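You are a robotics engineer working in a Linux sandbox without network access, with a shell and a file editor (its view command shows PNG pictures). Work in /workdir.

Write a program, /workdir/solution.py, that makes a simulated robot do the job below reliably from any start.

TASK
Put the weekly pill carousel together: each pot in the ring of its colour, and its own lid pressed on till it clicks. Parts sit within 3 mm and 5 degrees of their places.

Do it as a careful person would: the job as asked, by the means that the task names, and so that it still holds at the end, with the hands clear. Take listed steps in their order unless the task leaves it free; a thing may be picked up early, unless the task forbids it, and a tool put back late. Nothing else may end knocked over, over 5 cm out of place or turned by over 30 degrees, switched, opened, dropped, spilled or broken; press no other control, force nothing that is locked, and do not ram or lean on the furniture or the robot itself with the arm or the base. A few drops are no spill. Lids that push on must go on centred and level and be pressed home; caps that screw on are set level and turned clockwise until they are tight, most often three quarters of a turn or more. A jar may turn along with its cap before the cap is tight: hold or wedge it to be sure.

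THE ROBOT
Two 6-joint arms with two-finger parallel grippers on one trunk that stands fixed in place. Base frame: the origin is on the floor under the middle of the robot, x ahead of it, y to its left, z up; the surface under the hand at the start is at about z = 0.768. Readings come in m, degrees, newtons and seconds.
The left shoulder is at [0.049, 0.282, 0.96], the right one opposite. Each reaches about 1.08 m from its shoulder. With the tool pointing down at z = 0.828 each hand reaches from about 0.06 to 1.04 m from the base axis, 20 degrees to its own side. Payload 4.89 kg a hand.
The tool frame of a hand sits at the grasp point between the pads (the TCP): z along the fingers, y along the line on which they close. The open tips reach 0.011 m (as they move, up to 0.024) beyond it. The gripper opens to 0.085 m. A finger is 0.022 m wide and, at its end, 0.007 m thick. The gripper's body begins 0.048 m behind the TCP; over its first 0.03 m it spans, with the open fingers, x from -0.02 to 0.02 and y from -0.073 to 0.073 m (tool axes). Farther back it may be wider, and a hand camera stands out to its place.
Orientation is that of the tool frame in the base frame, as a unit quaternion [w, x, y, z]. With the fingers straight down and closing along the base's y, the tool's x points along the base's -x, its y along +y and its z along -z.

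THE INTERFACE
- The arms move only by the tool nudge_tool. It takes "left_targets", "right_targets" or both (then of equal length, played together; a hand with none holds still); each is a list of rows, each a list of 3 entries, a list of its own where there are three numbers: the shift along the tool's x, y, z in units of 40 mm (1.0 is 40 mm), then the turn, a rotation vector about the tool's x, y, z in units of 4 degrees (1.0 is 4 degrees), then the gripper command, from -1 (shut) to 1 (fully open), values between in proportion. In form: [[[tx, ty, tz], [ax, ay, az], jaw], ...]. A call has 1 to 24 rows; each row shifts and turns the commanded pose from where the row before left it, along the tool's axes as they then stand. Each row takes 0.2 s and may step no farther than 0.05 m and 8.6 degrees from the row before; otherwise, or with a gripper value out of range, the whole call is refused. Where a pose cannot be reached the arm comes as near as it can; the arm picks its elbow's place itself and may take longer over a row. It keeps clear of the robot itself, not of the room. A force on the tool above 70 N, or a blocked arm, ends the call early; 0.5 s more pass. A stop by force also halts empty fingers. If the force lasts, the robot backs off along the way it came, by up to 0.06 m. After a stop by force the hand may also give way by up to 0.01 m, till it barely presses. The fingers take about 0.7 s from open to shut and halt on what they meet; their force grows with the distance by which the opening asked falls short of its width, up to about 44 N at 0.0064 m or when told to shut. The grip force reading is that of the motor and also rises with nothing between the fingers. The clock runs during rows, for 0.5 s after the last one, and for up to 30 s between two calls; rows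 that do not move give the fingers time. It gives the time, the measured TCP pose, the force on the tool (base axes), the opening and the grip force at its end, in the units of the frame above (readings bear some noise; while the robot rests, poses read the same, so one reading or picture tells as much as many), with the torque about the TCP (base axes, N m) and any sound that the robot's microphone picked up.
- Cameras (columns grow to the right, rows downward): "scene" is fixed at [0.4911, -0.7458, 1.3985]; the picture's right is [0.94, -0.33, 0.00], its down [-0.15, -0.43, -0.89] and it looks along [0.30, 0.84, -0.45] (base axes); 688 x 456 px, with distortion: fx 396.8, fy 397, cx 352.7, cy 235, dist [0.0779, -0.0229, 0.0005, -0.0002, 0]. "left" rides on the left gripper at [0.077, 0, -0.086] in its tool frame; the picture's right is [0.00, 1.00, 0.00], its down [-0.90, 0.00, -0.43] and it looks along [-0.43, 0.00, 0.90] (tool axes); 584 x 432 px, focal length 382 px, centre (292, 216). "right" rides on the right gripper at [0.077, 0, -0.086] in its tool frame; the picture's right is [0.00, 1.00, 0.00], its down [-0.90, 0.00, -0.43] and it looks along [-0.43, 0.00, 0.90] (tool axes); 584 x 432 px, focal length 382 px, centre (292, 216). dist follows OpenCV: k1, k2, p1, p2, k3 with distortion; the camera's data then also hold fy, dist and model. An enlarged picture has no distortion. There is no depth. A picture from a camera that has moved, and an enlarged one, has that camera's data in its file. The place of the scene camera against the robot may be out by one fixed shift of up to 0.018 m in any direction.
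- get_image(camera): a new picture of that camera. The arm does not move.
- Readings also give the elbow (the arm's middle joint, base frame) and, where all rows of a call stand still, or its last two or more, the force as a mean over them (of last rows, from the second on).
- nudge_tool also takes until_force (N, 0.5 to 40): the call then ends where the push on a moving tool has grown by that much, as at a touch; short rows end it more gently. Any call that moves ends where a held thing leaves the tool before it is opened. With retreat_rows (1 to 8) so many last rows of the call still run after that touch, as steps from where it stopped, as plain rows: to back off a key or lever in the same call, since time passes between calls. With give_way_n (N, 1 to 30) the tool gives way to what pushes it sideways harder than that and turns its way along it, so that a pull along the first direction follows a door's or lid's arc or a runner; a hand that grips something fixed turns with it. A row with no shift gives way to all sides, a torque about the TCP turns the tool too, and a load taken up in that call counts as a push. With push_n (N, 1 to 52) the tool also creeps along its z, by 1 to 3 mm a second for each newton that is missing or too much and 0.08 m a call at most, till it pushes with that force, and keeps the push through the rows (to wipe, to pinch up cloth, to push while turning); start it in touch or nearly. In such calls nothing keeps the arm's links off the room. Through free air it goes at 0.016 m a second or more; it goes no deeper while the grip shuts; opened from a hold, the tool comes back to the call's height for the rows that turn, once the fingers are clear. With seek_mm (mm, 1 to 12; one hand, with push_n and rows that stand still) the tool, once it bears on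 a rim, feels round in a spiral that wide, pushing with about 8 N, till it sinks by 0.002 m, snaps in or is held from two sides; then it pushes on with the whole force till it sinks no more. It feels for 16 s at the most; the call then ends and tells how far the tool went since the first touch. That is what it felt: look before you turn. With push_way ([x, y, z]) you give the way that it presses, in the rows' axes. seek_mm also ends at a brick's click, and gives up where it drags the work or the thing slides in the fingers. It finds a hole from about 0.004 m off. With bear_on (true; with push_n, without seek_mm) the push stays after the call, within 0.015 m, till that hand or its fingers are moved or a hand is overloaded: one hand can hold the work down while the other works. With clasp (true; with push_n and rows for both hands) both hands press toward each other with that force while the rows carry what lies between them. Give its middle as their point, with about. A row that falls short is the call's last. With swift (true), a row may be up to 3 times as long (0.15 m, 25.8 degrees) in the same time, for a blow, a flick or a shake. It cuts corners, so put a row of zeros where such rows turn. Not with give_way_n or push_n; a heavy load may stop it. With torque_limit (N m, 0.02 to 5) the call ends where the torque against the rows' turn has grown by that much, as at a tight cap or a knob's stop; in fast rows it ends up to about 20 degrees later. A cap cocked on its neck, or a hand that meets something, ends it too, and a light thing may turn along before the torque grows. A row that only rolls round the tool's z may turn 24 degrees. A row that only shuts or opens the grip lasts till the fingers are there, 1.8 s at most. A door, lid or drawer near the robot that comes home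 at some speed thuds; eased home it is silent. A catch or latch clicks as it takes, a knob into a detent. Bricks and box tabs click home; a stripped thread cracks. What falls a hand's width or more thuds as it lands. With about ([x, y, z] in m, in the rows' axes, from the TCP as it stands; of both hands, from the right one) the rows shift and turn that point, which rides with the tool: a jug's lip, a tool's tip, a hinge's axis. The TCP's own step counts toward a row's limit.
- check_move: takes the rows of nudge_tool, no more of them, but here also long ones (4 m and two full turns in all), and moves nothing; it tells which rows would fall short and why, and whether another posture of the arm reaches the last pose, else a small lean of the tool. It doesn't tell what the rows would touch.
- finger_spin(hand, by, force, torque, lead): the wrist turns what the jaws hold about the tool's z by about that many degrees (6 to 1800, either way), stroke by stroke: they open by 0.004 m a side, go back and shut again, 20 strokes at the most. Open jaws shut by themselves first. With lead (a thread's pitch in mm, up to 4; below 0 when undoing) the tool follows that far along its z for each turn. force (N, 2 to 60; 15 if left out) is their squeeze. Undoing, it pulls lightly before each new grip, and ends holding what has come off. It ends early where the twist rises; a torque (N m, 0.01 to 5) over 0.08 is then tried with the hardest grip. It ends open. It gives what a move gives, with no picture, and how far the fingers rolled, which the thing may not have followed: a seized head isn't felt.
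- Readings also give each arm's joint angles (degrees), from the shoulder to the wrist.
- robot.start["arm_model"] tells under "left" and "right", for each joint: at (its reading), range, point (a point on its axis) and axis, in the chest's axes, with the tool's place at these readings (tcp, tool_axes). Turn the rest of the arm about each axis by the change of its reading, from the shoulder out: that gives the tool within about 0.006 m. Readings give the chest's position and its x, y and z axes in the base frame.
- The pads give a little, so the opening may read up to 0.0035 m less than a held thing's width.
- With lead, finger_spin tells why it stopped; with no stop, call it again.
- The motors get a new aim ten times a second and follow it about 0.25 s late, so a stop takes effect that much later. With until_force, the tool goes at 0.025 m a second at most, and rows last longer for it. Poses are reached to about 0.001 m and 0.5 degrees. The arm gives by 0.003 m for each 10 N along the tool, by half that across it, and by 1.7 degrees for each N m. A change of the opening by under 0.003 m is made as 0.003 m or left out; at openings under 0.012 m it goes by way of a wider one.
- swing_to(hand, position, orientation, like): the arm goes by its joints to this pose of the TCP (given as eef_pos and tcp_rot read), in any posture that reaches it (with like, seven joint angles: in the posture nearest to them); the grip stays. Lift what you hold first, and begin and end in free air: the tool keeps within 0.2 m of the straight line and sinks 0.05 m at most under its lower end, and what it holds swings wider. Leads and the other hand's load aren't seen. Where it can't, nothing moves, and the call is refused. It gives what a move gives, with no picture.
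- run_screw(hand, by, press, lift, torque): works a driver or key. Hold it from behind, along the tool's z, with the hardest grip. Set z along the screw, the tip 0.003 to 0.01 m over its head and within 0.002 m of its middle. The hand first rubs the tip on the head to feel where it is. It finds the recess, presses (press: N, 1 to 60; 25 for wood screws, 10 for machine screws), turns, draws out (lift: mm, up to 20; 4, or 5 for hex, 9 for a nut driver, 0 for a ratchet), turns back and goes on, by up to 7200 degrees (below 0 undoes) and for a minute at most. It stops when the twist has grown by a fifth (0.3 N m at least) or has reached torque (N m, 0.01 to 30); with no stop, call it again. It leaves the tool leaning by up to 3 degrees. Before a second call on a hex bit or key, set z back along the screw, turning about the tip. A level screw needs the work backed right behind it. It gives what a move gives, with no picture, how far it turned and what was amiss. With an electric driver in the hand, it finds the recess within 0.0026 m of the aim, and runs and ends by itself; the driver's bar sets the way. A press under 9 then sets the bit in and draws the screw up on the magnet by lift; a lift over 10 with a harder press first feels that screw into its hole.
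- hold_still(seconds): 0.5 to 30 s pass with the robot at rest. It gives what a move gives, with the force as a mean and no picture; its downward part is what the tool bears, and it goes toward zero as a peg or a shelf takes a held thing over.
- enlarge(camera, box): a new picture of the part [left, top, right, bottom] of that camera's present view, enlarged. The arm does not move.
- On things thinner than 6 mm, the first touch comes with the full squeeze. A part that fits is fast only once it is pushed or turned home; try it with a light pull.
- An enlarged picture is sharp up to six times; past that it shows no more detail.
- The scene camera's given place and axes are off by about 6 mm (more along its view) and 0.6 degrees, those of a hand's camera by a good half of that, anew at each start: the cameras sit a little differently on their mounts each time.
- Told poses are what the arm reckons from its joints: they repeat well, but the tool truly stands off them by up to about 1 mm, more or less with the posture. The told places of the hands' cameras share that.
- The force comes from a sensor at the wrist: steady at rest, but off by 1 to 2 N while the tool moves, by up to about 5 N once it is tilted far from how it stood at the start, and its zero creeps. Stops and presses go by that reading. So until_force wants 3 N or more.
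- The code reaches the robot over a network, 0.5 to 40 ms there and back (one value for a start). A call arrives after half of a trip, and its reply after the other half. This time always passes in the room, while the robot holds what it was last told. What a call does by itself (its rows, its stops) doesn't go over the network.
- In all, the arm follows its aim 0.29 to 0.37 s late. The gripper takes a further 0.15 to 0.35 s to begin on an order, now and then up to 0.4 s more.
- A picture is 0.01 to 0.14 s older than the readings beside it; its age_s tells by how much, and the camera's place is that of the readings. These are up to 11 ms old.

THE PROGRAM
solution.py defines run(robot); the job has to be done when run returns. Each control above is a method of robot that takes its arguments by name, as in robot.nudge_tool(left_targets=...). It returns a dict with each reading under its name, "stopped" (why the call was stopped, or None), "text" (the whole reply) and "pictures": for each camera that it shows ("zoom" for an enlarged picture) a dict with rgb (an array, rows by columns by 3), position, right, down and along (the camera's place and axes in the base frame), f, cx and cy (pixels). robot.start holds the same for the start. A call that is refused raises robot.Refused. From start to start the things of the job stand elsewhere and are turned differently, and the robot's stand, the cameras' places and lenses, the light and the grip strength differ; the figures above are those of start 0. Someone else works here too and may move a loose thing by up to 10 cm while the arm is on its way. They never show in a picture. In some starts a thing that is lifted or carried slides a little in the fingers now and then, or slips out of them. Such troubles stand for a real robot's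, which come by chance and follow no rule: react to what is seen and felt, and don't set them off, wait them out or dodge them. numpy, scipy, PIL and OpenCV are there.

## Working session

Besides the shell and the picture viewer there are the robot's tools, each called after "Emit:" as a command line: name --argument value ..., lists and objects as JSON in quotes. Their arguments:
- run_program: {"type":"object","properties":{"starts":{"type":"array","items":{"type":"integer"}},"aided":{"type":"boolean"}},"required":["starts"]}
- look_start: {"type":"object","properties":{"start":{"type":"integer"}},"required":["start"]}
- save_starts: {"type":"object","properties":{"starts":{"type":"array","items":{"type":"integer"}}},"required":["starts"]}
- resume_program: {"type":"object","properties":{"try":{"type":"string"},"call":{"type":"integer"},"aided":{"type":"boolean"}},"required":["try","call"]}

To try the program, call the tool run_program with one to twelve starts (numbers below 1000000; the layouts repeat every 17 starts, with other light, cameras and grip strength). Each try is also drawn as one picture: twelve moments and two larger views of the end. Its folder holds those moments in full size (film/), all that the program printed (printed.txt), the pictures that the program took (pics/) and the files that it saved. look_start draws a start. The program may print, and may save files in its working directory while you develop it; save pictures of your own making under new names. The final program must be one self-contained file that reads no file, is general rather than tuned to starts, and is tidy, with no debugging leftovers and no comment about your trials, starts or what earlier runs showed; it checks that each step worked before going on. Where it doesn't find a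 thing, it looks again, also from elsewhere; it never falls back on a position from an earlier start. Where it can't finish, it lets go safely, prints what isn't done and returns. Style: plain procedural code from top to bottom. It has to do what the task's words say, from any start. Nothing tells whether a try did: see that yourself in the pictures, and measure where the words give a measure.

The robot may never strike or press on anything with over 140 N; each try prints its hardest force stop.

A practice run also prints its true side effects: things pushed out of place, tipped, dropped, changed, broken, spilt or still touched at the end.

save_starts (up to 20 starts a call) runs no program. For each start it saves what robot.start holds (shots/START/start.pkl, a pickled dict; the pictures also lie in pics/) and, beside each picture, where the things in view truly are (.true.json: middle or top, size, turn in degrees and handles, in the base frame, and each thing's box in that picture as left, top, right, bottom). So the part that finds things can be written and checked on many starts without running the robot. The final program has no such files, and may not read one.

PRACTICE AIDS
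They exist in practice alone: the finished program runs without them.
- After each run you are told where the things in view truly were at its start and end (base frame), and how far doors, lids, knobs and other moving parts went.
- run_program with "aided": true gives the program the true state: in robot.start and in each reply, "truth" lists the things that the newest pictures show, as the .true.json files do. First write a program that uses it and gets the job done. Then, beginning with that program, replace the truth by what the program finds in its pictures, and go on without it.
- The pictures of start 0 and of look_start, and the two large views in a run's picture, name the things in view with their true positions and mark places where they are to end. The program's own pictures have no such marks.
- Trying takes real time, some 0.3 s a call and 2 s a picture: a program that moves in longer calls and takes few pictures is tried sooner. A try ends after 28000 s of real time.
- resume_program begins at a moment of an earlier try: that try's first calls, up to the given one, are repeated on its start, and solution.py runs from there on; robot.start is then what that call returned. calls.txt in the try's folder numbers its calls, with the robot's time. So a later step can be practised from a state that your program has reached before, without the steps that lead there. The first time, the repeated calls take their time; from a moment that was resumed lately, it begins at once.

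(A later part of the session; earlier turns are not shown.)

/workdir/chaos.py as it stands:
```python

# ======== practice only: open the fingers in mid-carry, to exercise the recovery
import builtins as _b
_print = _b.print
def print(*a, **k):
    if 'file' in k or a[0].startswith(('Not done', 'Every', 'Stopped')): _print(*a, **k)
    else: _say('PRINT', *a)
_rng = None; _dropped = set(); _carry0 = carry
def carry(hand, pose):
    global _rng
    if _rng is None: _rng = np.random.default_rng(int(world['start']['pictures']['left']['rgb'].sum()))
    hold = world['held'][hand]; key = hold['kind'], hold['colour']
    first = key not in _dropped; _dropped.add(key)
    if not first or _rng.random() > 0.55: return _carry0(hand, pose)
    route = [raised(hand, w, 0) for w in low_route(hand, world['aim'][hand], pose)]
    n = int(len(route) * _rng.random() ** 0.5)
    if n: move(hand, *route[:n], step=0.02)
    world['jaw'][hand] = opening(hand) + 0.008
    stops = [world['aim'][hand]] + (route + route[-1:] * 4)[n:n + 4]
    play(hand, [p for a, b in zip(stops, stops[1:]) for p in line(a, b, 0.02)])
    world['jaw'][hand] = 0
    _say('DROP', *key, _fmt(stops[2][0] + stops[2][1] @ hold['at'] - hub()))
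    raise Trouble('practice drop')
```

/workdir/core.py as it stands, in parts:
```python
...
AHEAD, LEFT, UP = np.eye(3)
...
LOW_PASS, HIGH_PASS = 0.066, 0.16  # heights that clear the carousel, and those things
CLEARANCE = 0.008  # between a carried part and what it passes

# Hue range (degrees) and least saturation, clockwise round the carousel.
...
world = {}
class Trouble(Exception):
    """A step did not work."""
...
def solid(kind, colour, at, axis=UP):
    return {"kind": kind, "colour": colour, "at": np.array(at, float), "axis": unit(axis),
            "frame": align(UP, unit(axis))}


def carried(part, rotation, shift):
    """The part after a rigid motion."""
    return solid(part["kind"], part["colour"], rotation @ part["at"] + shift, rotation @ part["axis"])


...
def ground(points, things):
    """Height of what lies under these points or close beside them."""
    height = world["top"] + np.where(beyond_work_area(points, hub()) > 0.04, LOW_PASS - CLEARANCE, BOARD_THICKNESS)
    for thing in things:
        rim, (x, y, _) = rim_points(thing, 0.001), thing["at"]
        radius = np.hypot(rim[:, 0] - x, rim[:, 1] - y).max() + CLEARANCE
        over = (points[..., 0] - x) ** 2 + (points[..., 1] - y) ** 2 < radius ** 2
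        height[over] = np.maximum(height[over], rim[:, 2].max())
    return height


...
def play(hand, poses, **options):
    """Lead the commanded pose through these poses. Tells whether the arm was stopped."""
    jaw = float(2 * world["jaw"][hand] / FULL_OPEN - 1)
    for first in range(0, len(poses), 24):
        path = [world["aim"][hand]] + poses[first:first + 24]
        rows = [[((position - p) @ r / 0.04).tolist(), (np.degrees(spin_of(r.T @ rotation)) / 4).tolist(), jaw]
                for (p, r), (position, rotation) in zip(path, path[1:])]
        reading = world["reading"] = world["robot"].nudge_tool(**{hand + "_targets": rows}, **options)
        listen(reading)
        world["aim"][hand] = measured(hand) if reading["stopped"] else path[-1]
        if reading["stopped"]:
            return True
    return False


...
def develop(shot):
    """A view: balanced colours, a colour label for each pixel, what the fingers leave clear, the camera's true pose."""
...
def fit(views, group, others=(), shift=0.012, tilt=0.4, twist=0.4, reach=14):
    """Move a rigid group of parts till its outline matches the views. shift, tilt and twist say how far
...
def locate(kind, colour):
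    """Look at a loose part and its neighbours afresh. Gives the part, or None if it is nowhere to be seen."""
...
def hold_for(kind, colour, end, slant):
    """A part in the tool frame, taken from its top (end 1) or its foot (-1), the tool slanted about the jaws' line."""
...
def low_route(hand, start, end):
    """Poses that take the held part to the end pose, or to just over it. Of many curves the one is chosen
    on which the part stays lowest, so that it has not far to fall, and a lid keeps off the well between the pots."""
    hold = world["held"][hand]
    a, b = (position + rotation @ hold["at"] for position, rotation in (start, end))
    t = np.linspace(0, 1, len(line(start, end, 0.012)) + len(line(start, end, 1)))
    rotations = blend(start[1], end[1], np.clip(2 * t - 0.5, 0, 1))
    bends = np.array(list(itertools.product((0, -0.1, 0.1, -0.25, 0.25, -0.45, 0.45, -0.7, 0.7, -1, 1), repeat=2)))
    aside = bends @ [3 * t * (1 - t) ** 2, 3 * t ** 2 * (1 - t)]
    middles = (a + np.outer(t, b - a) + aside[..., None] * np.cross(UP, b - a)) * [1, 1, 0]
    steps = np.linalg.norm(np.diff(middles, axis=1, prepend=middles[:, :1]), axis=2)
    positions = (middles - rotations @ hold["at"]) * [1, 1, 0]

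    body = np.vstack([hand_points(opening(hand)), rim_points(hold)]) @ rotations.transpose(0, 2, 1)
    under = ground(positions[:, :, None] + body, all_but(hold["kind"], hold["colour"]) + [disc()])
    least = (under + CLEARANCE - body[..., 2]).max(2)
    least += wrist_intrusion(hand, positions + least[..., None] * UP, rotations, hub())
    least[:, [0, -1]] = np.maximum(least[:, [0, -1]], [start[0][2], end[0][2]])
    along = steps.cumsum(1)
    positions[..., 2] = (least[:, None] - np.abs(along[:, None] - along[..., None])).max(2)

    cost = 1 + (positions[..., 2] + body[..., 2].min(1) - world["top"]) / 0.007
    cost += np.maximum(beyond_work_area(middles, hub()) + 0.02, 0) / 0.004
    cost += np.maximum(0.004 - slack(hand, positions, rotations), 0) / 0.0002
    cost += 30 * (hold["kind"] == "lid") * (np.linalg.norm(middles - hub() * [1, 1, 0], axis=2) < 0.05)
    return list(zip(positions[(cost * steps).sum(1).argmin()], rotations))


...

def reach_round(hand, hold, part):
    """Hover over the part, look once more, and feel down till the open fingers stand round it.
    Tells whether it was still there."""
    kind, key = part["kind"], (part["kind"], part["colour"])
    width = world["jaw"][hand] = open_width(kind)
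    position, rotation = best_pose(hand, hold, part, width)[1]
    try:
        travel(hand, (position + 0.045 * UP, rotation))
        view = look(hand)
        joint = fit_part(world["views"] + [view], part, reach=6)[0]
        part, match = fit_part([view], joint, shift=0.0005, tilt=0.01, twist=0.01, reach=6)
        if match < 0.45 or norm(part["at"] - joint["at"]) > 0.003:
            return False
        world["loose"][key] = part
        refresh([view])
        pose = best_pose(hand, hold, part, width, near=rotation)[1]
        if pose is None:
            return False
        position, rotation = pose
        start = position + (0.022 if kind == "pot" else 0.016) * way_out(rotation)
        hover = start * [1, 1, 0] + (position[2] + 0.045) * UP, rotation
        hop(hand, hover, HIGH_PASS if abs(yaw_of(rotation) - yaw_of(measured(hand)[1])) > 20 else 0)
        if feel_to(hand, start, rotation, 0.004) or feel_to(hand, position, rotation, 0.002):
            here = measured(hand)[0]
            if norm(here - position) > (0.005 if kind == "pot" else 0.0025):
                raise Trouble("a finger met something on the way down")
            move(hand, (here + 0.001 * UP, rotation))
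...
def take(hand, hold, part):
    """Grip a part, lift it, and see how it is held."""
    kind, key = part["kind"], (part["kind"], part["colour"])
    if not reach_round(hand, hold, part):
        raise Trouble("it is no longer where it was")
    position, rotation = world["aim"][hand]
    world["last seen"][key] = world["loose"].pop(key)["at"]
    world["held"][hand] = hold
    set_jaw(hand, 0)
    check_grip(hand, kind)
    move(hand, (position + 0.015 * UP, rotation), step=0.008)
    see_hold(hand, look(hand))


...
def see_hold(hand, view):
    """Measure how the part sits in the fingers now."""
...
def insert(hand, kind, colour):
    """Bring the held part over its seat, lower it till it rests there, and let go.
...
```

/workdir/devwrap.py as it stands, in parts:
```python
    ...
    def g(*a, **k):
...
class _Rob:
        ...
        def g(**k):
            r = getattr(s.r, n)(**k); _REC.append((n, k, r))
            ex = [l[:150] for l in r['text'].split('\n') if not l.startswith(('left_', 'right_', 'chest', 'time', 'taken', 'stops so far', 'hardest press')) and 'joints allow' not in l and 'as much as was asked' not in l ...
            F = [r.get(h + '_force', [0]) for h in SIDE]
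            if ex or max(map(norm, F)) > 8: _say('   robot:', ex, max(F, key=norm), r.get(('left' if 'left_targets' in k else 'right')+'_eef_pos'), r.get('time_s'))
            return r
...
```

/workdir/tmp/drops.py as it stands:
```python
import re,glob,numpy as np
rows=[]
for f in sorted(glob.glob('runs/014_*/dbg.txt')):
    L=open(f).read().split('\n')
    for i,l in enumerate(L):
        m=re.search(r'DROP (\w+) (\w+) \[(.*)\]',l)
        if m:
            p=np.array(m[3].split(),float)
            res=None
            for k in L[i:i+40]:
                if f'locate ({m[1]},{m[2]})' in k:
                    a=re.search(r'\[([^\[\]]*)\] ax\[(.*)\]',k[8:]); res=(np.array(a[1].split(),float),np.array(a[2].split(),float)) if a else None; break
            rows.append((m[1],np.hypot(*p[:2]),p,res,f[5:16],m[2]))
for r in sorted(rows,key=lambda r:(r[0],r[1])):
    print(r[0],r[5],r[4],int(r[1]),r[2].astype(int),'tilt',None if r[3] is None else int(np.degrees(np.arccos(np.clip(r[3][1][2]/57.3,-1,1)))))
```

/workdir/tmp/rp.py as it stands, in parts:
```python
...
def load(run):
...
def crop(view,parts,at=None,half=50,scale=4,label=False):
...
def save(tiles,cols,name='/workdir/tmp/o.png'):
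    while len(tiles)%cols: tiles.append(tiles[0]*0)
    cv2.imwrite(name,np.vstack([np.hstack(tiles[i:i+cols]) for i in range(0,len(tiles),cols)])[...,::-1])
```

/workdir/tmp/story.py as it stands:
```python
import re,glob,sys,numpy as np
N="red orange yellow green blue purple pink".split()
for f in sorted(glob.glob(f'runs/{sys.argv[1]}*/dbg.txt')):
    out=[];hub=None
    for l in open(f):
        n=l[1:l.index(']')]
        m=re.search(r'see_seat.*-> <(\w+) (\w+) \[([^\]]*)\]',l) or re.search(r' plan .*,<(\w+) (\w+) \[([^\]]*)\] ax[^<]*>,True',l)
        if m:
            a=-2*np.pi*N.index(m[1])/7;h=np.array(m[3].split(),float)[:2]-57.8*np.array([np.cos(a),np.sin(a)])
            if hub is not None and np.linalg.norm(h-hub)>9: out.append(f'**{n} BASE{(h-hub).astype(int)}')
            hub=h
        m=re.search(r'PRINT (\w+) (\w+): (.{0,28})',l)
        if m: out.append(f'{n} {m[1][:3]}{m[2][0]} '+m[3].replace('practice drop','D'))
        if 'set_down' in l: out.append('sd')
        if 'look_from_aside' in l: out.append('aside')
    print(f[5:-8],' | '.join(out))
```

```bash
cd /workdir && cat > tmp/v.py <<'E'
import sys; sys.path.insert(0,'tmp')
from rp import *
T=[]
for run,ids,col in (('014_start50',(429,432,459,465),'red'),('014_start36',(543,546,567,574),'pink')):
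    shots,rec=load(run)
    for i in ids:
        i=min(shots,key=lambda k:abs(k-i));v=develop(shots[i])
        for l in open(f'runs/{run}/dbg.txt'):
            m=re.search(r'^\[(\d+)\] locate.*<(\w+) (\w+) \[([^\]]*)\] ax\[([^\]]*)\]',l)
            if m and int(m[1])<=i: p=solid(m[3],m[2],np.array(m[4].split(),float)/1e3,np.array(m[5].split(),float))
        print(run,i,p['at']*1e3,p['axis'],fit([v],[p],shift=.001,tilt=.01,reach=6)[1])
        T.append(crop(v,[p],half=110,scale=1.5))
save(T,4)
E
python3 tmp/v.py
```

```text
014_start50 429 [1031.3  -83.4  775.7] [ 0. -0. -1.] 0.9069767441860465
014_start50 432 [1031.3  -83.4  775.7] [ 0. -0. -1.] 0.18181818181818182
014_start50 459 [1031.   -83.   775.9] [-0. -0. -1.] 0.2840909090909091
014_start50 465 [1031.   -83.   775.9] [-0. -0. -1.] 0.0
014_start36 542 [ 742.2 -139.5  781.8] [-0. -0.  1.] 0.0
014_start36 546 [815.2  91.8 781.8] [-0.  0. -1.] 0.0
014_start36 567 [815.2  91.5 781.8] [-0.  0. -1.] 0.0
014_start36 575 [815.1  91.7 782.1] [ 0.  0. -1.] 0.9
```

View /workdir/tmp/o.png

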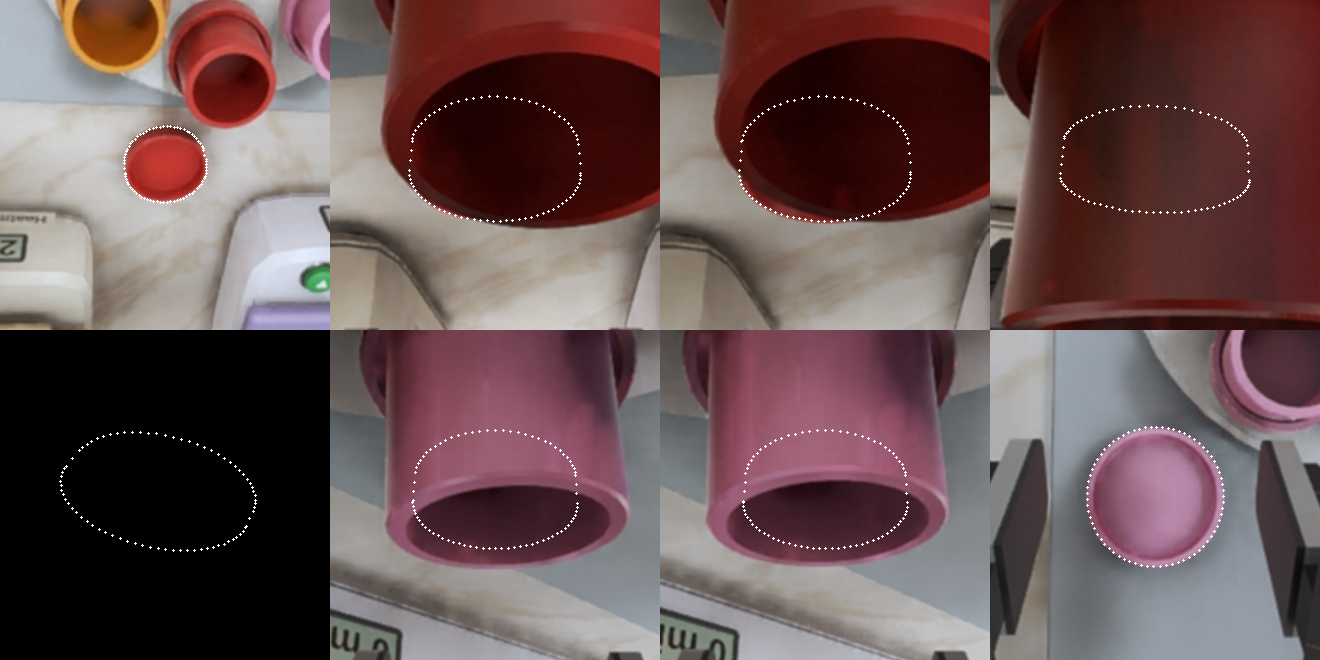

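```bash
cd /workdir && cp core.py tmp/core_v5.py && cat > tmp/edit.py <<'E'
s=open('tmp/core_v5.py').read()
def rep(a,b):
    global s
    assert s.count(a)==1,(s.count(a),a)
    s=s.replace(a,b)
rep('''CLEARANCE = 0.008  # between a carried part and what it passes
''','''CLEARANCE = {"pot": 0.017, "lid": 0.011}  # under a carried part: if it falls, the fingers don't drag it along
''')
rep('LOW_PASS - CLEARANCE, BOARD','LOW_PASS, BOARD')
rep('.max() + CLEARANCE\n','.max() + 0.008\n')
rep('(under + CLEARANCE - body','(under + CLEARANCE[hold["kind"]] - body')
rep('''stand round it.
    Tells whether it was still there."""''','''stand round it."""''')
rep('''> 0.003:
            return False
''','''> 0.003:
            raise Trouble("it is not to be seen where it was")
''')
rep('''        if pose is None:
            return False
''','''        if pose is None:
            raise Trouble("it is out of reach")
''')
rep('''        raise
    return True
''','''        raise
''')
rep('''    if not reach_round(hand, hold, part):
        raise Trouble("it is no longer where it was")
''','''    reach_round(hand, hold, part)
''')
rep('position + 0.015 * UP, rotation), step=0.008','position + 0.018 * UP, rotation), step=0.008')
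open('core.py','w').write(s)
E
python3 tmp/edit.py && python3 tmp/route.py | cut -c1-60 && python3 tmp/drift.py 014_start40 && cat core.py devwrap.py chaos.py > solution.py
```

```text
0 0.18 39 
3 0.1 23 green lid r b30  c7+2 gap65,5.8 clut284 wr410
5 0.19 41 blue pot l b25  c2+2 gap68,5.9 clut2 wr77
8 0.1 25 
12 0.1 24 yellow pot l b30  c3+2 gap65,14.4 clut7 wr65 | blu
16 0.21 41 red pot l b40  c11+4 gap30,5.2 clut16 wr36 | yell
014_start40 pot dx [-0.   0.  -0.6 -0.4 -0.2  0.  -0.3] dy [-0.9 -0.3 -0.6  0.8 -0.6  0.5 -0.1] after-seen [-0.1  0.1  0.4] z [6.4 5.4 5.1 5.5 5.8 5.3 5. ]
014_start40 lid dx [ 0.6  0.1  0.2  0.1  0.4  0.3 -0.4] dy [ 0.4  0.3  0.2  0.4  0.5 -0.6 -0.4] after-seen [ 0.  -0.1 -0.1] z [6.3 6.  6.5 6.9 6.8 7.  6.5]
```

Emit:
run_program --starts '[29,23,26,27,28,31]' --aided true

```text
start 29: the program ran to its end; ended at 1140 s after 647 calls; force stops 0; side effects: none; picture: runs/015_start29/film.png
truly, at the start (base frame, m): pill carousel base middle [0.855, -0.031, 0.774], turned -84.0 degrees; red pill pot middle [0.764, 0.171, 0.782], turned -84.0 degrees; orange pill pot middle [0.91, 0.116, 0.782], turned -84.0 degrees; yellow pill pot middle [0.87, 0.312, 0.78], turned -82.0 degrees; green pill pot middle [0.747, 0.11, 0.782], turned 162.0 degrees; blue pill pot middle [0.903, 0.185, 0.782], turned -84.0 degrees; purple pill pot middle [0.84, 0.109, 0.782], turned -84.0 degrees; pink pill pot middle [0.833, 0.178, 0.782], turned -84.0 degrees; red pot lid middle [0.846, -0.321, 0.769], turned -6.0 degrees; orange pot lid middle [0.799, -0.177, 0.769], turned -84.0 degrees; yellow pot lid middle [0.913, -0.275, 0.769], turned 23.0 degrees; green pot lid middle [0.967, -0.192, 0.769], turned 122.0 degrees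; blue pot lid middle [0.993, -0.388, 0.763], turned -150.0 degrees; purple pot lid middle [0.79, -0.247, 0.769], turned 141.0 degrees; pink pot lid middle [0.869, -0.17, 0.769], turned -84.0 degrees; tablet middle [0.785, -0.465, 0.764], turned 6.0 degrees
truly, at the end (base frame, m): pill carousel base middle [0.855, -0.031, 0.774], turned -84.0 degrees; red pill pot middle [0.912, -0.024, 0.79], turned -138.0 degrees; orange pill pot middle [0.896, -0.072, 0.79], turned -152.0 degrees; yellow pill pot middle [0.848, -0.088, 0.79], turned -149.0 degrees; green pill pot middle [0.806, -0.062, 0.79], turned 166.0 degrees; blue pill pot middle [0.799, -0.012, 0.79], turned -131.0 degrees; purple pill pot middle [0.836, 0.024, 0.79], turned -81.0 degrees; pink pill pot middle [0.886, 0.018, 0.79], turned -95.0 degrees; red pot lid middle [0.912, -0.024, 0.806], turned 70.0 degrees; orange pot lid middle [0.896, -0.072, 0.806], turned -55.0 degrees; yellow pot lid middle [0.848, -0.088, 0.806], turned -4.0 degrees; green pot lid middle [0.806, -0.062, 0.806], turned -130.0 degrees; blue pot lid middle [0.799, -0.012, 0.806], turned 38.0 degrees; purple pot lid middle [0.836, 0.024, 0.806], turned 145.0 degrees; pink pot lid middle [0.886, 0.018, 0.806], turned -25.0 degrees; tablet middle [0.785, -0.465, 0.764], turned 6.0 degrees
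truly, parts that move: ultraviolet sanitiser start button slides from 0 (shut) to 3 (open) mm: -0 at the start, -0 to -0 on the way, -0 at the end; sunday lid turns from 0 (shut) to 115 (open) degrees: -0 at the start, -0 to -0 on the way, -0 at the end; hearing aid dryer start button slides from 0 (shut) to 3 (open) mm: -0 at the start, -0 to -0 on the way, -0 at the end; tablet dispenser dose button slides from 0 (shut) to 3 (open) mm: -0 at the start, -0 to -0 on the way, -0 at the end
Every pot is in its ring and every lid has clicked on.

start 23: the program ran to its end; ended at 1024 s after 634 calls; force stops 0; side effects: none; picture: runs/015_start23/film.png
truly, at the start (base frame, m): pill carousel base middle [0.796, -0.051, 0.772], turned -87.0 degrees; red pill pot middle [0.716, 0.155, 0.78], turned -87.0 degrees; orange pill pot middle [0.859, 0.092, 0.78], turned -87.0 degrees; yellow pill pot middle [0.848, 0.243, 0.78], turned -168.0 degrees; green pill pot middle [0.69, 0.094, 0.78], turned -82.0 degrees; blue pill pot middle [0.856, 0.162, 0.78], turned -87.0 degrees; purple pill pot middle [0.789, 0.089, 0.78], turned -87.0 degrees; pink pill pot middle [0.786, 0.159, 0.78], turned -87.0 degrees; red pot lid middle [0.876, -0.257, 0.767], turned -87.0 degrees; orange pot lid middle [0.699, -0.355, 0.767], turned 166.0 degrees; yellow pot lid middle [0.873, -0.326, 0.767], turned -51.0 degrees; green pot lid middle [0.873, -0.187, 0.767], turned -87.0 degrees; blue pot lid middle [0.702, -0.279, 0.767], turned -142.0 degrees; purple pot lid middle [0.767, -0.342, 0.767], turned 97.0 degrees; pink pot lid middle [0.79, -0.264, 0.767], turned -25.0 degrees; tablet middle [0.683, -0.478, 0.763], turned 3.0 degrees
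truly, at the end (base frame, m): pill carousel base middle [0.796, -0.051, 0.772], turned -87.0 degrees; red pill pot middle [0.854, -0.049, 0.788], turned -113.0 degrees; orange pill pot middle [0.835, -0.094, 0.788], turned -142.0 degrees; yellow pill pot middle [0.786, -0.108, 0.788], turned -163.0 degrees; green pill pot middle [0.745, -0.079, 0.788], turned -83.0 degrees; blue pill pot middle [0.743, -0.029, 0.788], turned -122.0 degrees; purple pill pot middle [0.781, 0.005, 0.788], turned -90.0 degrees; pink pill pot middle [0.83, -0.004, 0.788], turned -99.0 degrees; red pot lid middle [0.854, -0.049, 0.805], turned -146.0 degrees; orange pot lid middle [0.835, -0.094, 0.805], turned -109.0 degrees; yellow pot lid middle [0.786, -0.108, 0.805], turned -5.0 degrees; green pot lid middle [0.745, -0.079, 0.805], turned -126.0 degrees; blue pot lid middle [0.743, -0.029, 0.805], turned -100.0 degrees; purple pot lid middle [0.781, 0.005, 0.805], turned 177.0 degrees; pink pot lid middle [0.83, -0.004, 0.805], turned -23.0 degrees; tablet middle [0.683, -0.478, 0.763], turned 3.0 degrees
truly, parts that move: ultraviolet sanitiser start button slides from 0 (shut) to 3 (open) mm: -0 at the start, -0 to -0 on the way, -0 at the end; sunday lid turns from 0 (shut) to 115 (open) degrees: -0 at the start, -0 to -0 on the way, -0 at the end; hearing aid dryer start button slides from 0 (shut) to 3 (open) mm: -0 at the start, -0 to -0 on the way, -0 at the end
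Every pot is in its ring and every lid has clicked on.

start 26: the program ran to its end; ended at 1191 s after 725 calls; force stops 0; side effects: none; picture: runs/015_start26/film.png
truly, at the start (base frame, m): pill carousel base middle [0.769, 0.034, 0.783], turned -87.0 degrees; red pill pot middle [0.687, 0.24, 0.791], turned -87.0 degrees; orange pill pot middle [0.785, 0.188, 0.791], turned -167.0 degrees; yellow pill pot middle [0.822, 0.32, 0.791], turned -41.0 degrees; green pill pot middle [0.605, 0.176, 0.785], turned 39.0 degrees; blue pill pot middle [0.827, 0.248, 0.791], turned -87.0 degrees; purple pill pot middle [0.719, 0.183, 0.791], turned -84.0 degrees; pink pill pot middle [0.757, 0.244, 0.791], turned -87.0 degrees; red pot lid middle [0.88, -0.238, 0.779], turned -149.0 degrees; orange pot lid middle [0.707, -0.11, 0.779], turned -87.0 degrees; yellow pot lid middle [0.874, -0.168, 0.779], turned 100.0 degrees; green pot lid middle [0.757, -0.234, 0.779], turned -85.0 degrees; blue pot lid middle [0.632, -0.2, 0.773], turned -106.0 degrees; purple pot lid middle [0.689, -0.273, 0.779], turned 118.0 degrees; pink pot lid middle [0.777, -0.106, 0.779], turned -87.0 degrees; water jug middle [0.763, 0.478, 0.835], turned 23.0 degrees
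truly, at the end (base frame, m): pill carousel base middle [0.769, 0.034, 0.783], turned -88.0 degrees; red pill pot middle [0.826, 0.036, 0.799], turned -88.0 degrees; orange pill pot middle [0.807, -0.01, 0.799], turned -146.0 degrees; yellow pill pot middle [0.758, -0.023, 0.799], turned 1.0 degrees; green pill pot middle [0.718, 0.007, 0.799], turned 101.0 degrees; blue pill pot middle [0.715, 0.057, 0.799], turned -135.0 degrees; purple pill pot middle [0.753, 0.089, 0.799], turned -87.0 degrees; pink pill pot middle [0.802, 0.081, 0.799], turned -94.0 degrees; red pot lid middle [0.826, 0.036, 0.816], turned -94.0 degrees; orange pot lid middle [0.807, -0.01, 0.816], turned -62.0 degrees; yellow pot lid middle [0.758, -0.023, 0.816], turned 100.0 degrees; green pot lid middle [0.718, 0.007, 0.816], turned -123.0 degrees; blue pot lid middle [0.715, 0.057, 0.816], turned -54.0 degrees; purple pot lid middle [0.753, 0.089, 0.816], turned 13.0 degrees; pink pot lid middle [0.802, 0.081, 0.816], turned -111.0 degrees; water jug middle [0.763, 0.478, 0.835], turned 23.0 degrees
truly, parts that move: ultraviolet sanitiser start button slides from 0 (shut) to 3 (open) mm: -0 at the start, -0 to -0 on the way, -0 at the end; sunday lid turns from 0 (shut) to 115 (open) degrees: -0 at the start, -0 to -0 on the way, -0 at the end; hearing aid dryer start button slides from 0 (shut) to 3 (open) mm: -0 at the start, -0 to -0 on the way, -0 at the end; battery charger lid turns from 0 (shut) to 105 (open) degrees: -0 at the start, -0 to -0 on the way, -0 at the end
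Every pot is in its ring and every lid has clicked on.

start 27: the program ran to its end; ended at 1254 s after 759 calls; force stops 0; side effects: none; picture: runs/015_start27/film.png
truly, at the start (base frame, m): pill carousel base middle [0.74, 0.04, 0.774], turned -90.0 degrees; red pill pot middle [0.669, 0.249, 0.782], turned -90.0 degrees; orange pill pot middle [0.809, 0.18, 0.782], turned -90.0 degrees; yellow pill pot middle [0.817, 0.378, 0.78], turned 86.0 degrees; green pill pot middle [0.611, 0.176, 0.778], turned -25.0 degrees; blue pill pot middle [0.809, 0.25, 0.782], turned -90.0 degrees; purple pill pot middle [0.745, 0.208, 0.782], turned -85.0 degrees; pink pill pot middle [0.858, 0.309, 0.78], turned -83.0 degrees; red pot lid middle [0.807, -0.128, 0.769], turned -41.0 degrees; orange pot lid middle [0.64, -0.256, 0.769], turned -179.0 degrees; yellow pot lid middle [0.696, -0.269, 0.769], turned 3.0 degrees; green pot lid middle [0.765, -0.283, 0.769], turned 78.0 degrees; blue pot lid middle [0.621, -0.179, 0.767], turned -23.0 degrees; purple pot lid middle [0.832, -0.256, 0.769], turned -179.0 degrees; pink pot lid middle [0.74, -0.1, 0.769], turned -90.0 degrees; tablet middle [0.622, -0.383, 0.764], turned 0.0 degrees
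truly, at the end (base frame, m): pill carousel base middle [0.738, 0.041, 0.774], turned -90.0 degrees; red pill pot middle [0.796, 0.04, 0.79], turned -90.0 degrees; orange pill pot middle [0.774, -0.005, 0.79], turned -74.0 degrees; yellow pill pot middle [0.725, -0.015, 0.79], turned 77.0 degrees; green pill pot middle [0.686, 0.016, 0.79], turned -27.0 degrees; blue pill pot middle [0.685, 0.067, 0.79], turned -116.0 degrees; purple pill pot middle [0.725, 0.097, 0.79], turned -86.0 degrees; pink pill pot middle [0.775, 0.086, 0.79], turned -125.0 degrees; red pot lid middle [0.796, 0.04, 0.806], turned 26.0 degrees; orange pot lid middle [0.774, -0.005, 0.806], turned -107.0 degrees; yellow pot lid middle [0.725, -0.015, 0.806], turned 71.0 degrees; green pot lid middle [0.686, 0.016, 0.806], turned 85.0 degrees; blue pot lid middle [0.685, 0.067, 0.806], turned 36.0 degrees; purple pot lid middle [0.725, 0.097, 0.806], turned -141.0 degrees; pink pot lid middle [0.775, 0.086, 0.806], turned 13.0 degrees; tablet middle [0.622, -0.383, 0.764], turned 0.0 degrees
truly, parts that move: ultraviolet sanitiser start button slides from 0 (shut) to 3 (open) mm: -0 at the start, -0 to -0 on the way, -0 at the end; tablet dispenser dose button slides from 0 (shut) to 3 (open) mm: -0 at the start, -0 to -0 on the way, -0 at the end; hearing aid dryer start button slides from 0 (shut) to 3 (open) mm: -0 at the start, -0 to -0 on the way, -0 at the end; ultraviolet sanitiser lid turns from 0 (shut) to 105 (open) degrees: -0 at the start, -0 to -0 on the way, -0 at the end; sunday lid turns from 0 (shut) to 115 (open) degrees: -0 at the start, -0 to -0 on the way, -0 at the end
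Every pot is in its ring and every lid has clicked on.

start 28: the program ran to its end; ended at 1086 s after 644 calls; force stops 0; side effects: none; picture: runs/015_start28/film.png
truly, at the start (base frame, m): pill carousel base middle [0.782, 0.002, 0.781], turned -87.0 degrees; red pill pot middle [0.7, 0.208, 0.789], turned -87.0 degrees; orange pill pot middle [0.844, 0.146, 0.789], turned -87.0 degrees; yellow pill pot middle [0.805, 0.329, 0.789], turned 95.0 degrees; green pill pot middle [0.621, 0.104, 0.783], turned -32.0 degrees; blue pill pot middle [0.876, 0.274, 0.789], turned -34.0 degrees; purple pill pot middle [0.614, 0.192, 0.783], turned 57.0 degrees; pink pill pot middle [0.77, 0.212, 0.789], turned -87.0 degrees; red pot lid middle [0.864, -0.204, 0.776], turned -87.0 degrees; orange pot lid middle [0.667, -0.202, 0.773], turned 126.0 degrees; yellow pot lid middle [0.745, -0.222, 0.776], turned 27.0 degrees; green pot lid middle [0.86, -0.134, 0.776], turned -87.0 degrees; blue pot lid middle [0.898, -0.28, 0.776], turned 165.0 degrees; purple pot lid middle [0.78, -0.29, 0.776], turned 41.0 degrees; pink pot lid middle [0.707, -0.308, 0.776], turned 56.0 degrees; tablet middle [0.693, -0.429, 0.771], turned 3.0 degrees
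truly, at the end (base frame, m): pill carousel base middle [0.783, 0.003, 0.781], turned -87.0 degrees; red pill pot middle [0.841, 0.007, 0.797], turned -88.0 degrees; orange pill pot middle [0.821, -0.041, 0.797], turned -122.0 degrees; yellow pill pot middle [0.773, -0.054, 0.797], turned 25.0 degrees; green pill pot middle [0.732, -0.025, 0.797], turned -34.0 degrees; blue pill pot middle [0.729, 0.025, 0.797], turned -116.0 degrees; purple pill pot middle [0.767, 0.058, 0.797], turned 55.0 degrees; pink pill pot middle [0.817, 0.05, 0.797], turned -89.0 degrees; red pot lid middle [0.841, 0.007, 0.814], turned -150.0 degrees; orange pot lid middle [0.821, -0.041, 0.814], turned 152.0 degrees; yellow pot lid middle [0.773, -0.054, 0.814], turned 28.0 degrees; green pot lid middle [0.732, -0.025, 0.814], turned -138.0 degrees; blue pot lid middle [0.729, 0.025, 0.814], turned -108.0 degrees; purple pot lid middle [0.767, 0.058, 0.814], turned 108.0 degrees; pink pot lid middle [0.817, 0.05, 0.814], turned 109.0 degrees; tablet middle [0.693, -0.429, 0.771], turned 3.0 degrees
truly, parts that move: ultraviolet sanitiser start button slides from 0 (shut) to 3 (open) mm: -0 at the start, -0 to -0 on the way, -0 at the end; sunday lid turns from 0 (shut) to 115 (open) degrees: -0 at the start, -0 to -0 on the way, -0 at the end; ultraviolet sanitiser lid turns from 0 (shut) to 105 (open) degrees: -0 at the start, -0 to -0 on the way, -0 at the end; top tablet drawer slides from 0 (shut) to 380 (open) mm: 0 at the start, 0 to 0 on the way, 0 at the end; hearing aid dryer start button slides from 0 (shut) to 3 (open) mm: -0 at the start, -0 to -0 on the way, -0 at the end; battery charger lid turns from 0 (shut) to 105 (open) degrees: -0 at the start, -0 to -0 on the way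, -0 at the end
Every pot is in its ring and every lid has clicked on.

start 31: the program ran to its end; ended at 1423 s after 839 calls; force stops 0; side effects: none; picture: runs/015_start31/film.png
truly, at the start (base frame, m): pill carousel base middle [0.776, -0.061, 0.78], turned -87.0 degrees; red pill pot middle [0.694, 0.145, 0.788], turned -87.0 degrees; orange pill pot middle [0.838, 0.083, 0.788], turned -87.0 degrees; yellow pill pot middle [0.854, 0.226, 0.788], turned -70.0 degrees; green pill pot middle [0.698, 0.075, 0.788], turned -87.0 degrees; blue pill pot middle [0.88, 0.162, 0.787], turned -134.0 degrees; purple pill pot middle [0.768, 0.079, 0.788], turned -87.0 degrees; pink pill pot middle [0.764, 0.149, 0.788], turned -87.0 degrees; red pot lid middle [0.848, -0.24, 0.775], turned 12.0 degrees; orange pot lid middle [0.714, -0.205, 0.775], turned -87.0 degrees; yellow pot lid middle [0.732, -0.276, 0.775], turned -6.0 degrees; green pot lid middle [0.875, -0.345, 0.775], turned -98.0 degrees; blue pot lid middle [0.637, -0.263, 0.769], turned -44.0 degrees; purple pot lid middle [0.776, -0.35, 0.775], turned 99.0 degrees; pink pot lid middle [0.784, -0.201, 0.775], turned -87.0 degrees; tablet middle [0.688, -0.492, 0.771], turned 3.0 degrees
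truly, at the end (base frame, m): pill carousel base middle [0.804, -0.072, 0.78], turned -87.0 degrees; red pill pot middle [0.863, -0.069, 0.796], turned 30.0 degrees; orange pill pot middle [0.843, -0.115, 0.796], turned -51.0 degrees; yellow pill pot middle [0.795, -0.129, 0.796], turned -124.0 degrees; green pill pot middle [0.754, -0.099, 0.796], turned -87.0 degrees; blue pill pot middle [0.751, -0.049, 0.796], turned -24.0 degrees; purple pill pot middle [0.789, -0.016, 0.796], turned 18.0 degrees; pink pill pot middle [0.839, -0.025, 0.796], turned -114.0 degrees; red pot lid middle [0.863, -0.069, 0.813], turned -62.0 degrees; orange pot lid middle [0.843, -0.115, 0.813], turned 44.0 degrees; yellow pot lid middle [0.795, -0.129, 0.813], turned -12.0 degrees; green pot lid middle [0.754, -0.099, 0.813], turned -87.0 degrees; blue pot lid middle [0.751, -0.049, 0.813], turned 54.0 degrees; purple pot lid middle [0.789, -0.016, 0.813], turned 167.0 degrees; pink pot lid middle [0.839, -0.025, 0.813], turned 18.0 degrees; tablet middle [0.688, -0.492, 0.771], turned 3.0 degrees
truly, parts that move: ultraviolet sanitiser start button slides from 0 (shut) to 3 (open) mm: -0 at the start, -0 to -0 on the way, -0 at the end; sunday lid turns from 0 (shut) to 115 (open) degrees: -0 at the start, -0 to -0 on the way, -0 at the end; ultraviolet sanitiser lid turns from 0 (shut) to 105 (open) degrees: -0 at the start, -0 to -0 on the way, -0 at the end; hearing aid dryer start button slides from 0 (shut) to 3 (open) mm: -0 at the start, -0 to -0 on the way, -0 at the end
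Every pot is in its ring and every lid has clicked on.
```

```bash
cd /workdir && sed -i "s#runs/014_\*#runs/015_*#" tmp/drops.py && python3 tmp/drops.py | awk '{printf "%s %s:%s, ", substr($1,1,1),$4,$NF}'; echo; python3 tmp/story.py 015; python3 - <<'E'
import re,glob,numpy as np
np.set_printoptions(precision=1,suppress=True)
Z={'pot':[],'lid':[]};O={'pot':[],'lid':[]}
for f in glob.glob('/workdir/runs/01[45]_*/dbg.txt'):
    p=''
    for l in open(f):
        m=re.search(r' insert \(\w+,(\w+).*-> None',l)
        if m: Z[m[1]].append(z)
        m=re.search(r'feel_to.*0.001\) -> \w+ off\[(.*)\]',l)
        if m: z=float(m[1].split()[2])-5
        if 'sits_home' in l:
            m=re.search(r'offsets \w+ (\w+) \[(.*)\]',p);O[m[1]].append(np.array(m[2].split(),float))
            if 'False' in l: print(f[14:25],p.strip(),l.strip())
        p=l
for k in Z: print(k,np.percentile(Z[k],[0,5,50,95,100]));print(np.percentile(O[k],[0,50,95,100],axis=0).T)
E
```

```text
l 57:17, l 57:13, l 57:180, l 58:180, l 58:175, l 68:164, l 70:172, l 74:180, l 76:180, l 88:3, l 109:0, l 114:0, l 116:0, l 124:0, l 130:14, l 140:0, l 141:14, l 146:0, l 150:0, l 158:0, l 174:0, l 174:0, l 206:7, p 17:89, p 36:0, p 54:0, p 55:0, p 56:0, p 57:32, p 57:0, p 70:89, p 73:86, p 75:88, p 79:90, p 80:89, p 88:0, p 92:0, p 95:0, p 101:0, p 112:0, p 113:16, p 121:0, p 162:0, p 163:0, p 189:0, p 243:0, 
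015_start23 61 redp D | 104 orap D | aside | 140 yelp it is not to be seen where i | 161 yelp stopped in row 5 (left hand) | 224 blup D | 346 oral D | 458 blul D | 508 pinl D | sd | sd
015_start26 61 redp D | aside | 102 orap D | 146 yelp D | 180 grep it is not to be seen where i | 199 grep D | sd | 311 purp D | aside | 364 redl D | aside | 448 yell D | 498 grel D | aside | aside | aside | 632 purl D | sd | sd
015_start27 53 redp it is not to be seen where i | 72 redp D | 138 yelp D | 177 grep D | 216 blup D | aside | 259 pinp D | aside | 428 grel D | sd | sd | 523 blul D | 573 pinl D | sd | sd | 616 pinl it cannot be put there as it | sd | 636 pinl it cannot be put there as it | sd | 656 pinl it cannot be put there as it | sd
015_start28 61 redp D | 104 orap D | sd | 218 blup D | sd | 285 pinp stopped in row 1 (left hand) | 324 purp D | 465 grel D | 514 blul D | 564 pinl D
015_start29 62 redp D | 150 grep D | aside | **206 BASE[-1  9] | **253 BASE[5 7] | 324 yell D | aside | 374 grel D | sd | sd | 474 blul D | aside | **518 BASE[-2 10] | 528 pinl D | sd | sd
015_start31 76 redp D | sd | sd | 213 grep D | 253 blup D | sd | sd | 361 purp D | sd | 440 redl D | 494 oral D | aside | 545 yell D | aside | 626 blul D | 682 pinl D | 698 pinl it is not to be seen where i | sd | sd | aside | 797 purl D
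pot [-0.5 -0.3  0.4  1.3  1.5]
[[ 0.   0.4  1.   1.4]
 [-0.9 -0.1  0.7  1.9]
 [ 0.1  0.9  2.   2.2]]
lid [0.3 0.9 1.6 2.5 2.9]
[[ 0.   0.6  1.3  1.6]
 [-0.4  0.9  1.9  3.1]
 [ 0.1  0.5  1.2  1.4]]
```

```bash
cd /workdir && grep -c mount_error runs/015_start31/dbg.txt; awk '/DROP lid green/{f=1} f' runs/015_start26/dbg.txt | grep "locate\|see_hold\|feel_to.*0.001\|has_slid\|see_seat" | head -19 | cut -c1-110; echo; awk '/DROP lid pink/{f=1} f' runs/015_start27/dbg.txt | grep "plan\|see_hold\|feel_to.*True" | head -19 | sed 's/pink lid//g' | cut -c1-190
```

```text
3
[506] locate (lid,green) -> <green lid [ 710.9 -143.6  778.9] ax[-0.1  0.3 57.3]> 
[514] see_hold <green lid [ 0.3 -0.  18. ] ax[  0.2  -0.4 -57.3]>
[516] see_seat (right,V) -> <green lid [718.1   5.5 816.5] ax[-0.1  0.3 57.3]> 
[516] has_slid (right,V) -> False 
[519] feel_to (right,yaw-39lean1,0.001) -> True off[0.2 0.2 7. ]
[526] feel_to (right,yaw-38lean0,0.0015) -> True off[0.2 0.3 8.5]
[535] locate (lid,blue) -> <blue lid [ 632.2 -201.5  773.3] ax[ 0.9  0.3 57.3]> 
[543] see_hold <blue lid [-0.   0.1 17.9] ax[  1.2   0.  -57.3]>
[546] see_seat (right,V) -> <blue lid [715.2  56.2 816.6] ax[ 0.2  0.8 57.3]> 
[546] has_slid (right,V) -> False 
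[549] feel_to (right,yaw52lean1,0.001) -> True off[0.3 0.3 7.3]
[556] feel_to (right,yaw49lean1,0.0015) -> True off[-0.4  0.8  8.5]
[567] locate (lid,pink) -> <pink lid [ 777.4 -106.9  779.6] ax[-1.4  0.3 57.3]> 
[575] see_hold <pink lid [ 0.1 -0.1 19.2] ax[ -5.1  -0.4 -57.1]>
[577] see_seat (right,V) -> <pink lid [803.   79.6 815.9] ax[ 0.1  0.8 57.3]> 
[577] has_slid (right,V) -> False 
[580] feel_to (right,yaw-21lean5,0.001) -> True off[0.  0.4 8.1]
[582] see_hold <pink lid [ 0.1  0.  19.1] ax[ -5.3  -0.5 -57.1]>
[582] see_seat (right,V) -> <pink lid [803.5  79.6 816.1] ax[ 0.1  0.8 57.3]> 

[585] plan (< [888.8 -24.1 762.9] ax[  1.8   0.8 -57.3]>) -> (right,< [ 7.   0.  20.7] ax[36.8 -0.  43.9]>,< [578.  -60.  777.8] ax[ 0.  57.3  0. ]>,False) 
[594] see_hold < [ 7.5 -0.1 21.3] ax[37.2  0.1 43.6]>
[598] see_hold < [ 7.3 -0.  21.9] ax[37.3  0.5 43.5]>
[600] feel_to (right,yaw-87lean49,0.001) -> True off[ 0.1 -0.3  6.6]
[608] plan (< [565.9 -60.2 779.6] ax[ 0.1 57.3 -0.8]>) -> (right,< [ 7.   0.  20.7] ax[-36.8   0.  -43.9]>,< [577.3 -60.  761.3] ax[ 0.   0.  57.3]>,False) 
[616] see_hold < [ 4.8 -0.4 29.8] ax[-56.1  -0.4 -11.8]>
[619] feel_to (right,yaw90lean50,0.002) -> True off[ 0.3  0.1 11.1]
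[628] plan (< [570.1 -54.1 779.3] ax[ 0.4 57.3 -0.7]>) -> (right,< [ 7.   0.  20.7] ax[-36.8   0.  -43.9]>,< [577.6 -60.  761.3] ax[ 0.   0.  57.3]>,False) 
[636] see_hold < [ 4.8  0.2 31. ] ax[-56.1  -0.5 -11.8]>
[639] feel_to (right,yaw89lean50,0.002) -> True off[ 0.7 -0.9 10. ]
[648] plan (< [577.8 -54.5 778.9] ax[ 0.3 57.3 -0.6]>) -> (right,< [ 7.   0.  20.7] ax[-36.8   0.  -43.9]>,< [577.6 -60.  761.3] ax[ 0.   0.  57.3]>,False) 
[656] see_hold < [ 4.8 -0.2 30.8] ax[-56.   -0.8 -12. ]>
[659] feel_to (right,yaw89lean50,0.002) -> True off[ 0.1 -1.1  9.6]
[668] plan (< [576.8 -54.9 779.3] ax[ 0.2 57.3 -0.7]>) -> (right,< [ 7.   0.  20.7] ax[-36.8   0.  -43.9]>,< [577.6 -60.  761.3] ax[ 0.   0.  57.3]>,False) 
[676] see_hold < [ 5.   0.2 27. ] ax[-40.1  -0.8 -40.9]>
[680] see_hold < [ 5.8 -0.  21.7] ax[-35.2  -0.6 -45.2]>
[683] feel_to (right,yaw2lean38,0.001) -> True off[-0.  -0.1  7.8]
[689] plan (< [576.  -59.9 762.1] ax[-1.2 -0.4 57.3]>) -> (right,< [ 0.   0.  18.5] ax[  0.    0.  -57.3]>,< [773.9  86.6 805.3] ax[ 0.2  0.5 57.3]>,True) 
[697] see_hold < [ 0.3  0.1 17.9] ax[ -1.    0.1 -57.3]>
```

```bash
cd /workdir && cat > tmp/v.py <<'E'
import sys; sys.path.insert(0,'tmp')
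from rp import *
T=[];U=[]
for run,ids,col in (('015_start27',(616,636,676),'pink'),('013_start105',(334,),'green')):
    shots,rec=load(run)
    for i in ids:
        v=develop(shots[i]);p,r=v['pose'];hold=hold_for('lid',col,1,40)
        R=[fit([v],[carried(hold,r,p)],shift=.004,tilt=.2,reach=k) for k in (20,6)]
        world['held']={'right':hold};see_hold('right',v);b=carried(world['held']['right'],r,p)
        print(i,[(round(m,2),carried(g[0],r.T,-p@r)['at']*1e3,g[0]['axis']@r*57.3) for g,m in R],fit([v],[b],reach=2)[1])
        T.append(crop(v,[carried(hold,r,p)],half=90,scale=1.8));U.append(crop(v,[b],at=carried(hold,r,p)['at'],half=90,scale=1.8,label=True))
save(T+U,4)
E
python3 tmp/v.py
```

```text
616 [(np.float64(0.43), array([ 7.6,  1.4, 21.7]), array([-40.2,  -1.4, -40.8])), (np.float64(0.55), array([ 5.2, -0.3, 24.1]), array([-37.7,   0.2, -43.1]))] 0.6052631578947368
636 [(np.float64(0.46), array([ 8.2,  2.3, 22.1]), array([-40.9,  -1.7, -40.1])), (np.float64(0.54), array([ 5.4,  0.2, 24.9]), array([-37.9,   0.7, -43. ]))] 0.5714285714285714
676 [(np.float64(0.48), array([ 7.3,  1.5, 22.2]), array([-39.9,  -1.5, -41.1])), (np.float64(0.57), array([ 5.5, -0. , 24.3]), array([-38.1,  -0.1, -42.8]))] 0.5507246376811594
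334 [(np.float64(0.64), array([ 5.7, -0. , 19.8]), array([-34. ,  -0.3, -46.1])), (np.float64(0.64), array([ 5.7, -0. , 19.8]), array([-34. ,  -0.3, -46.1]))] 0.6451612903225806
```

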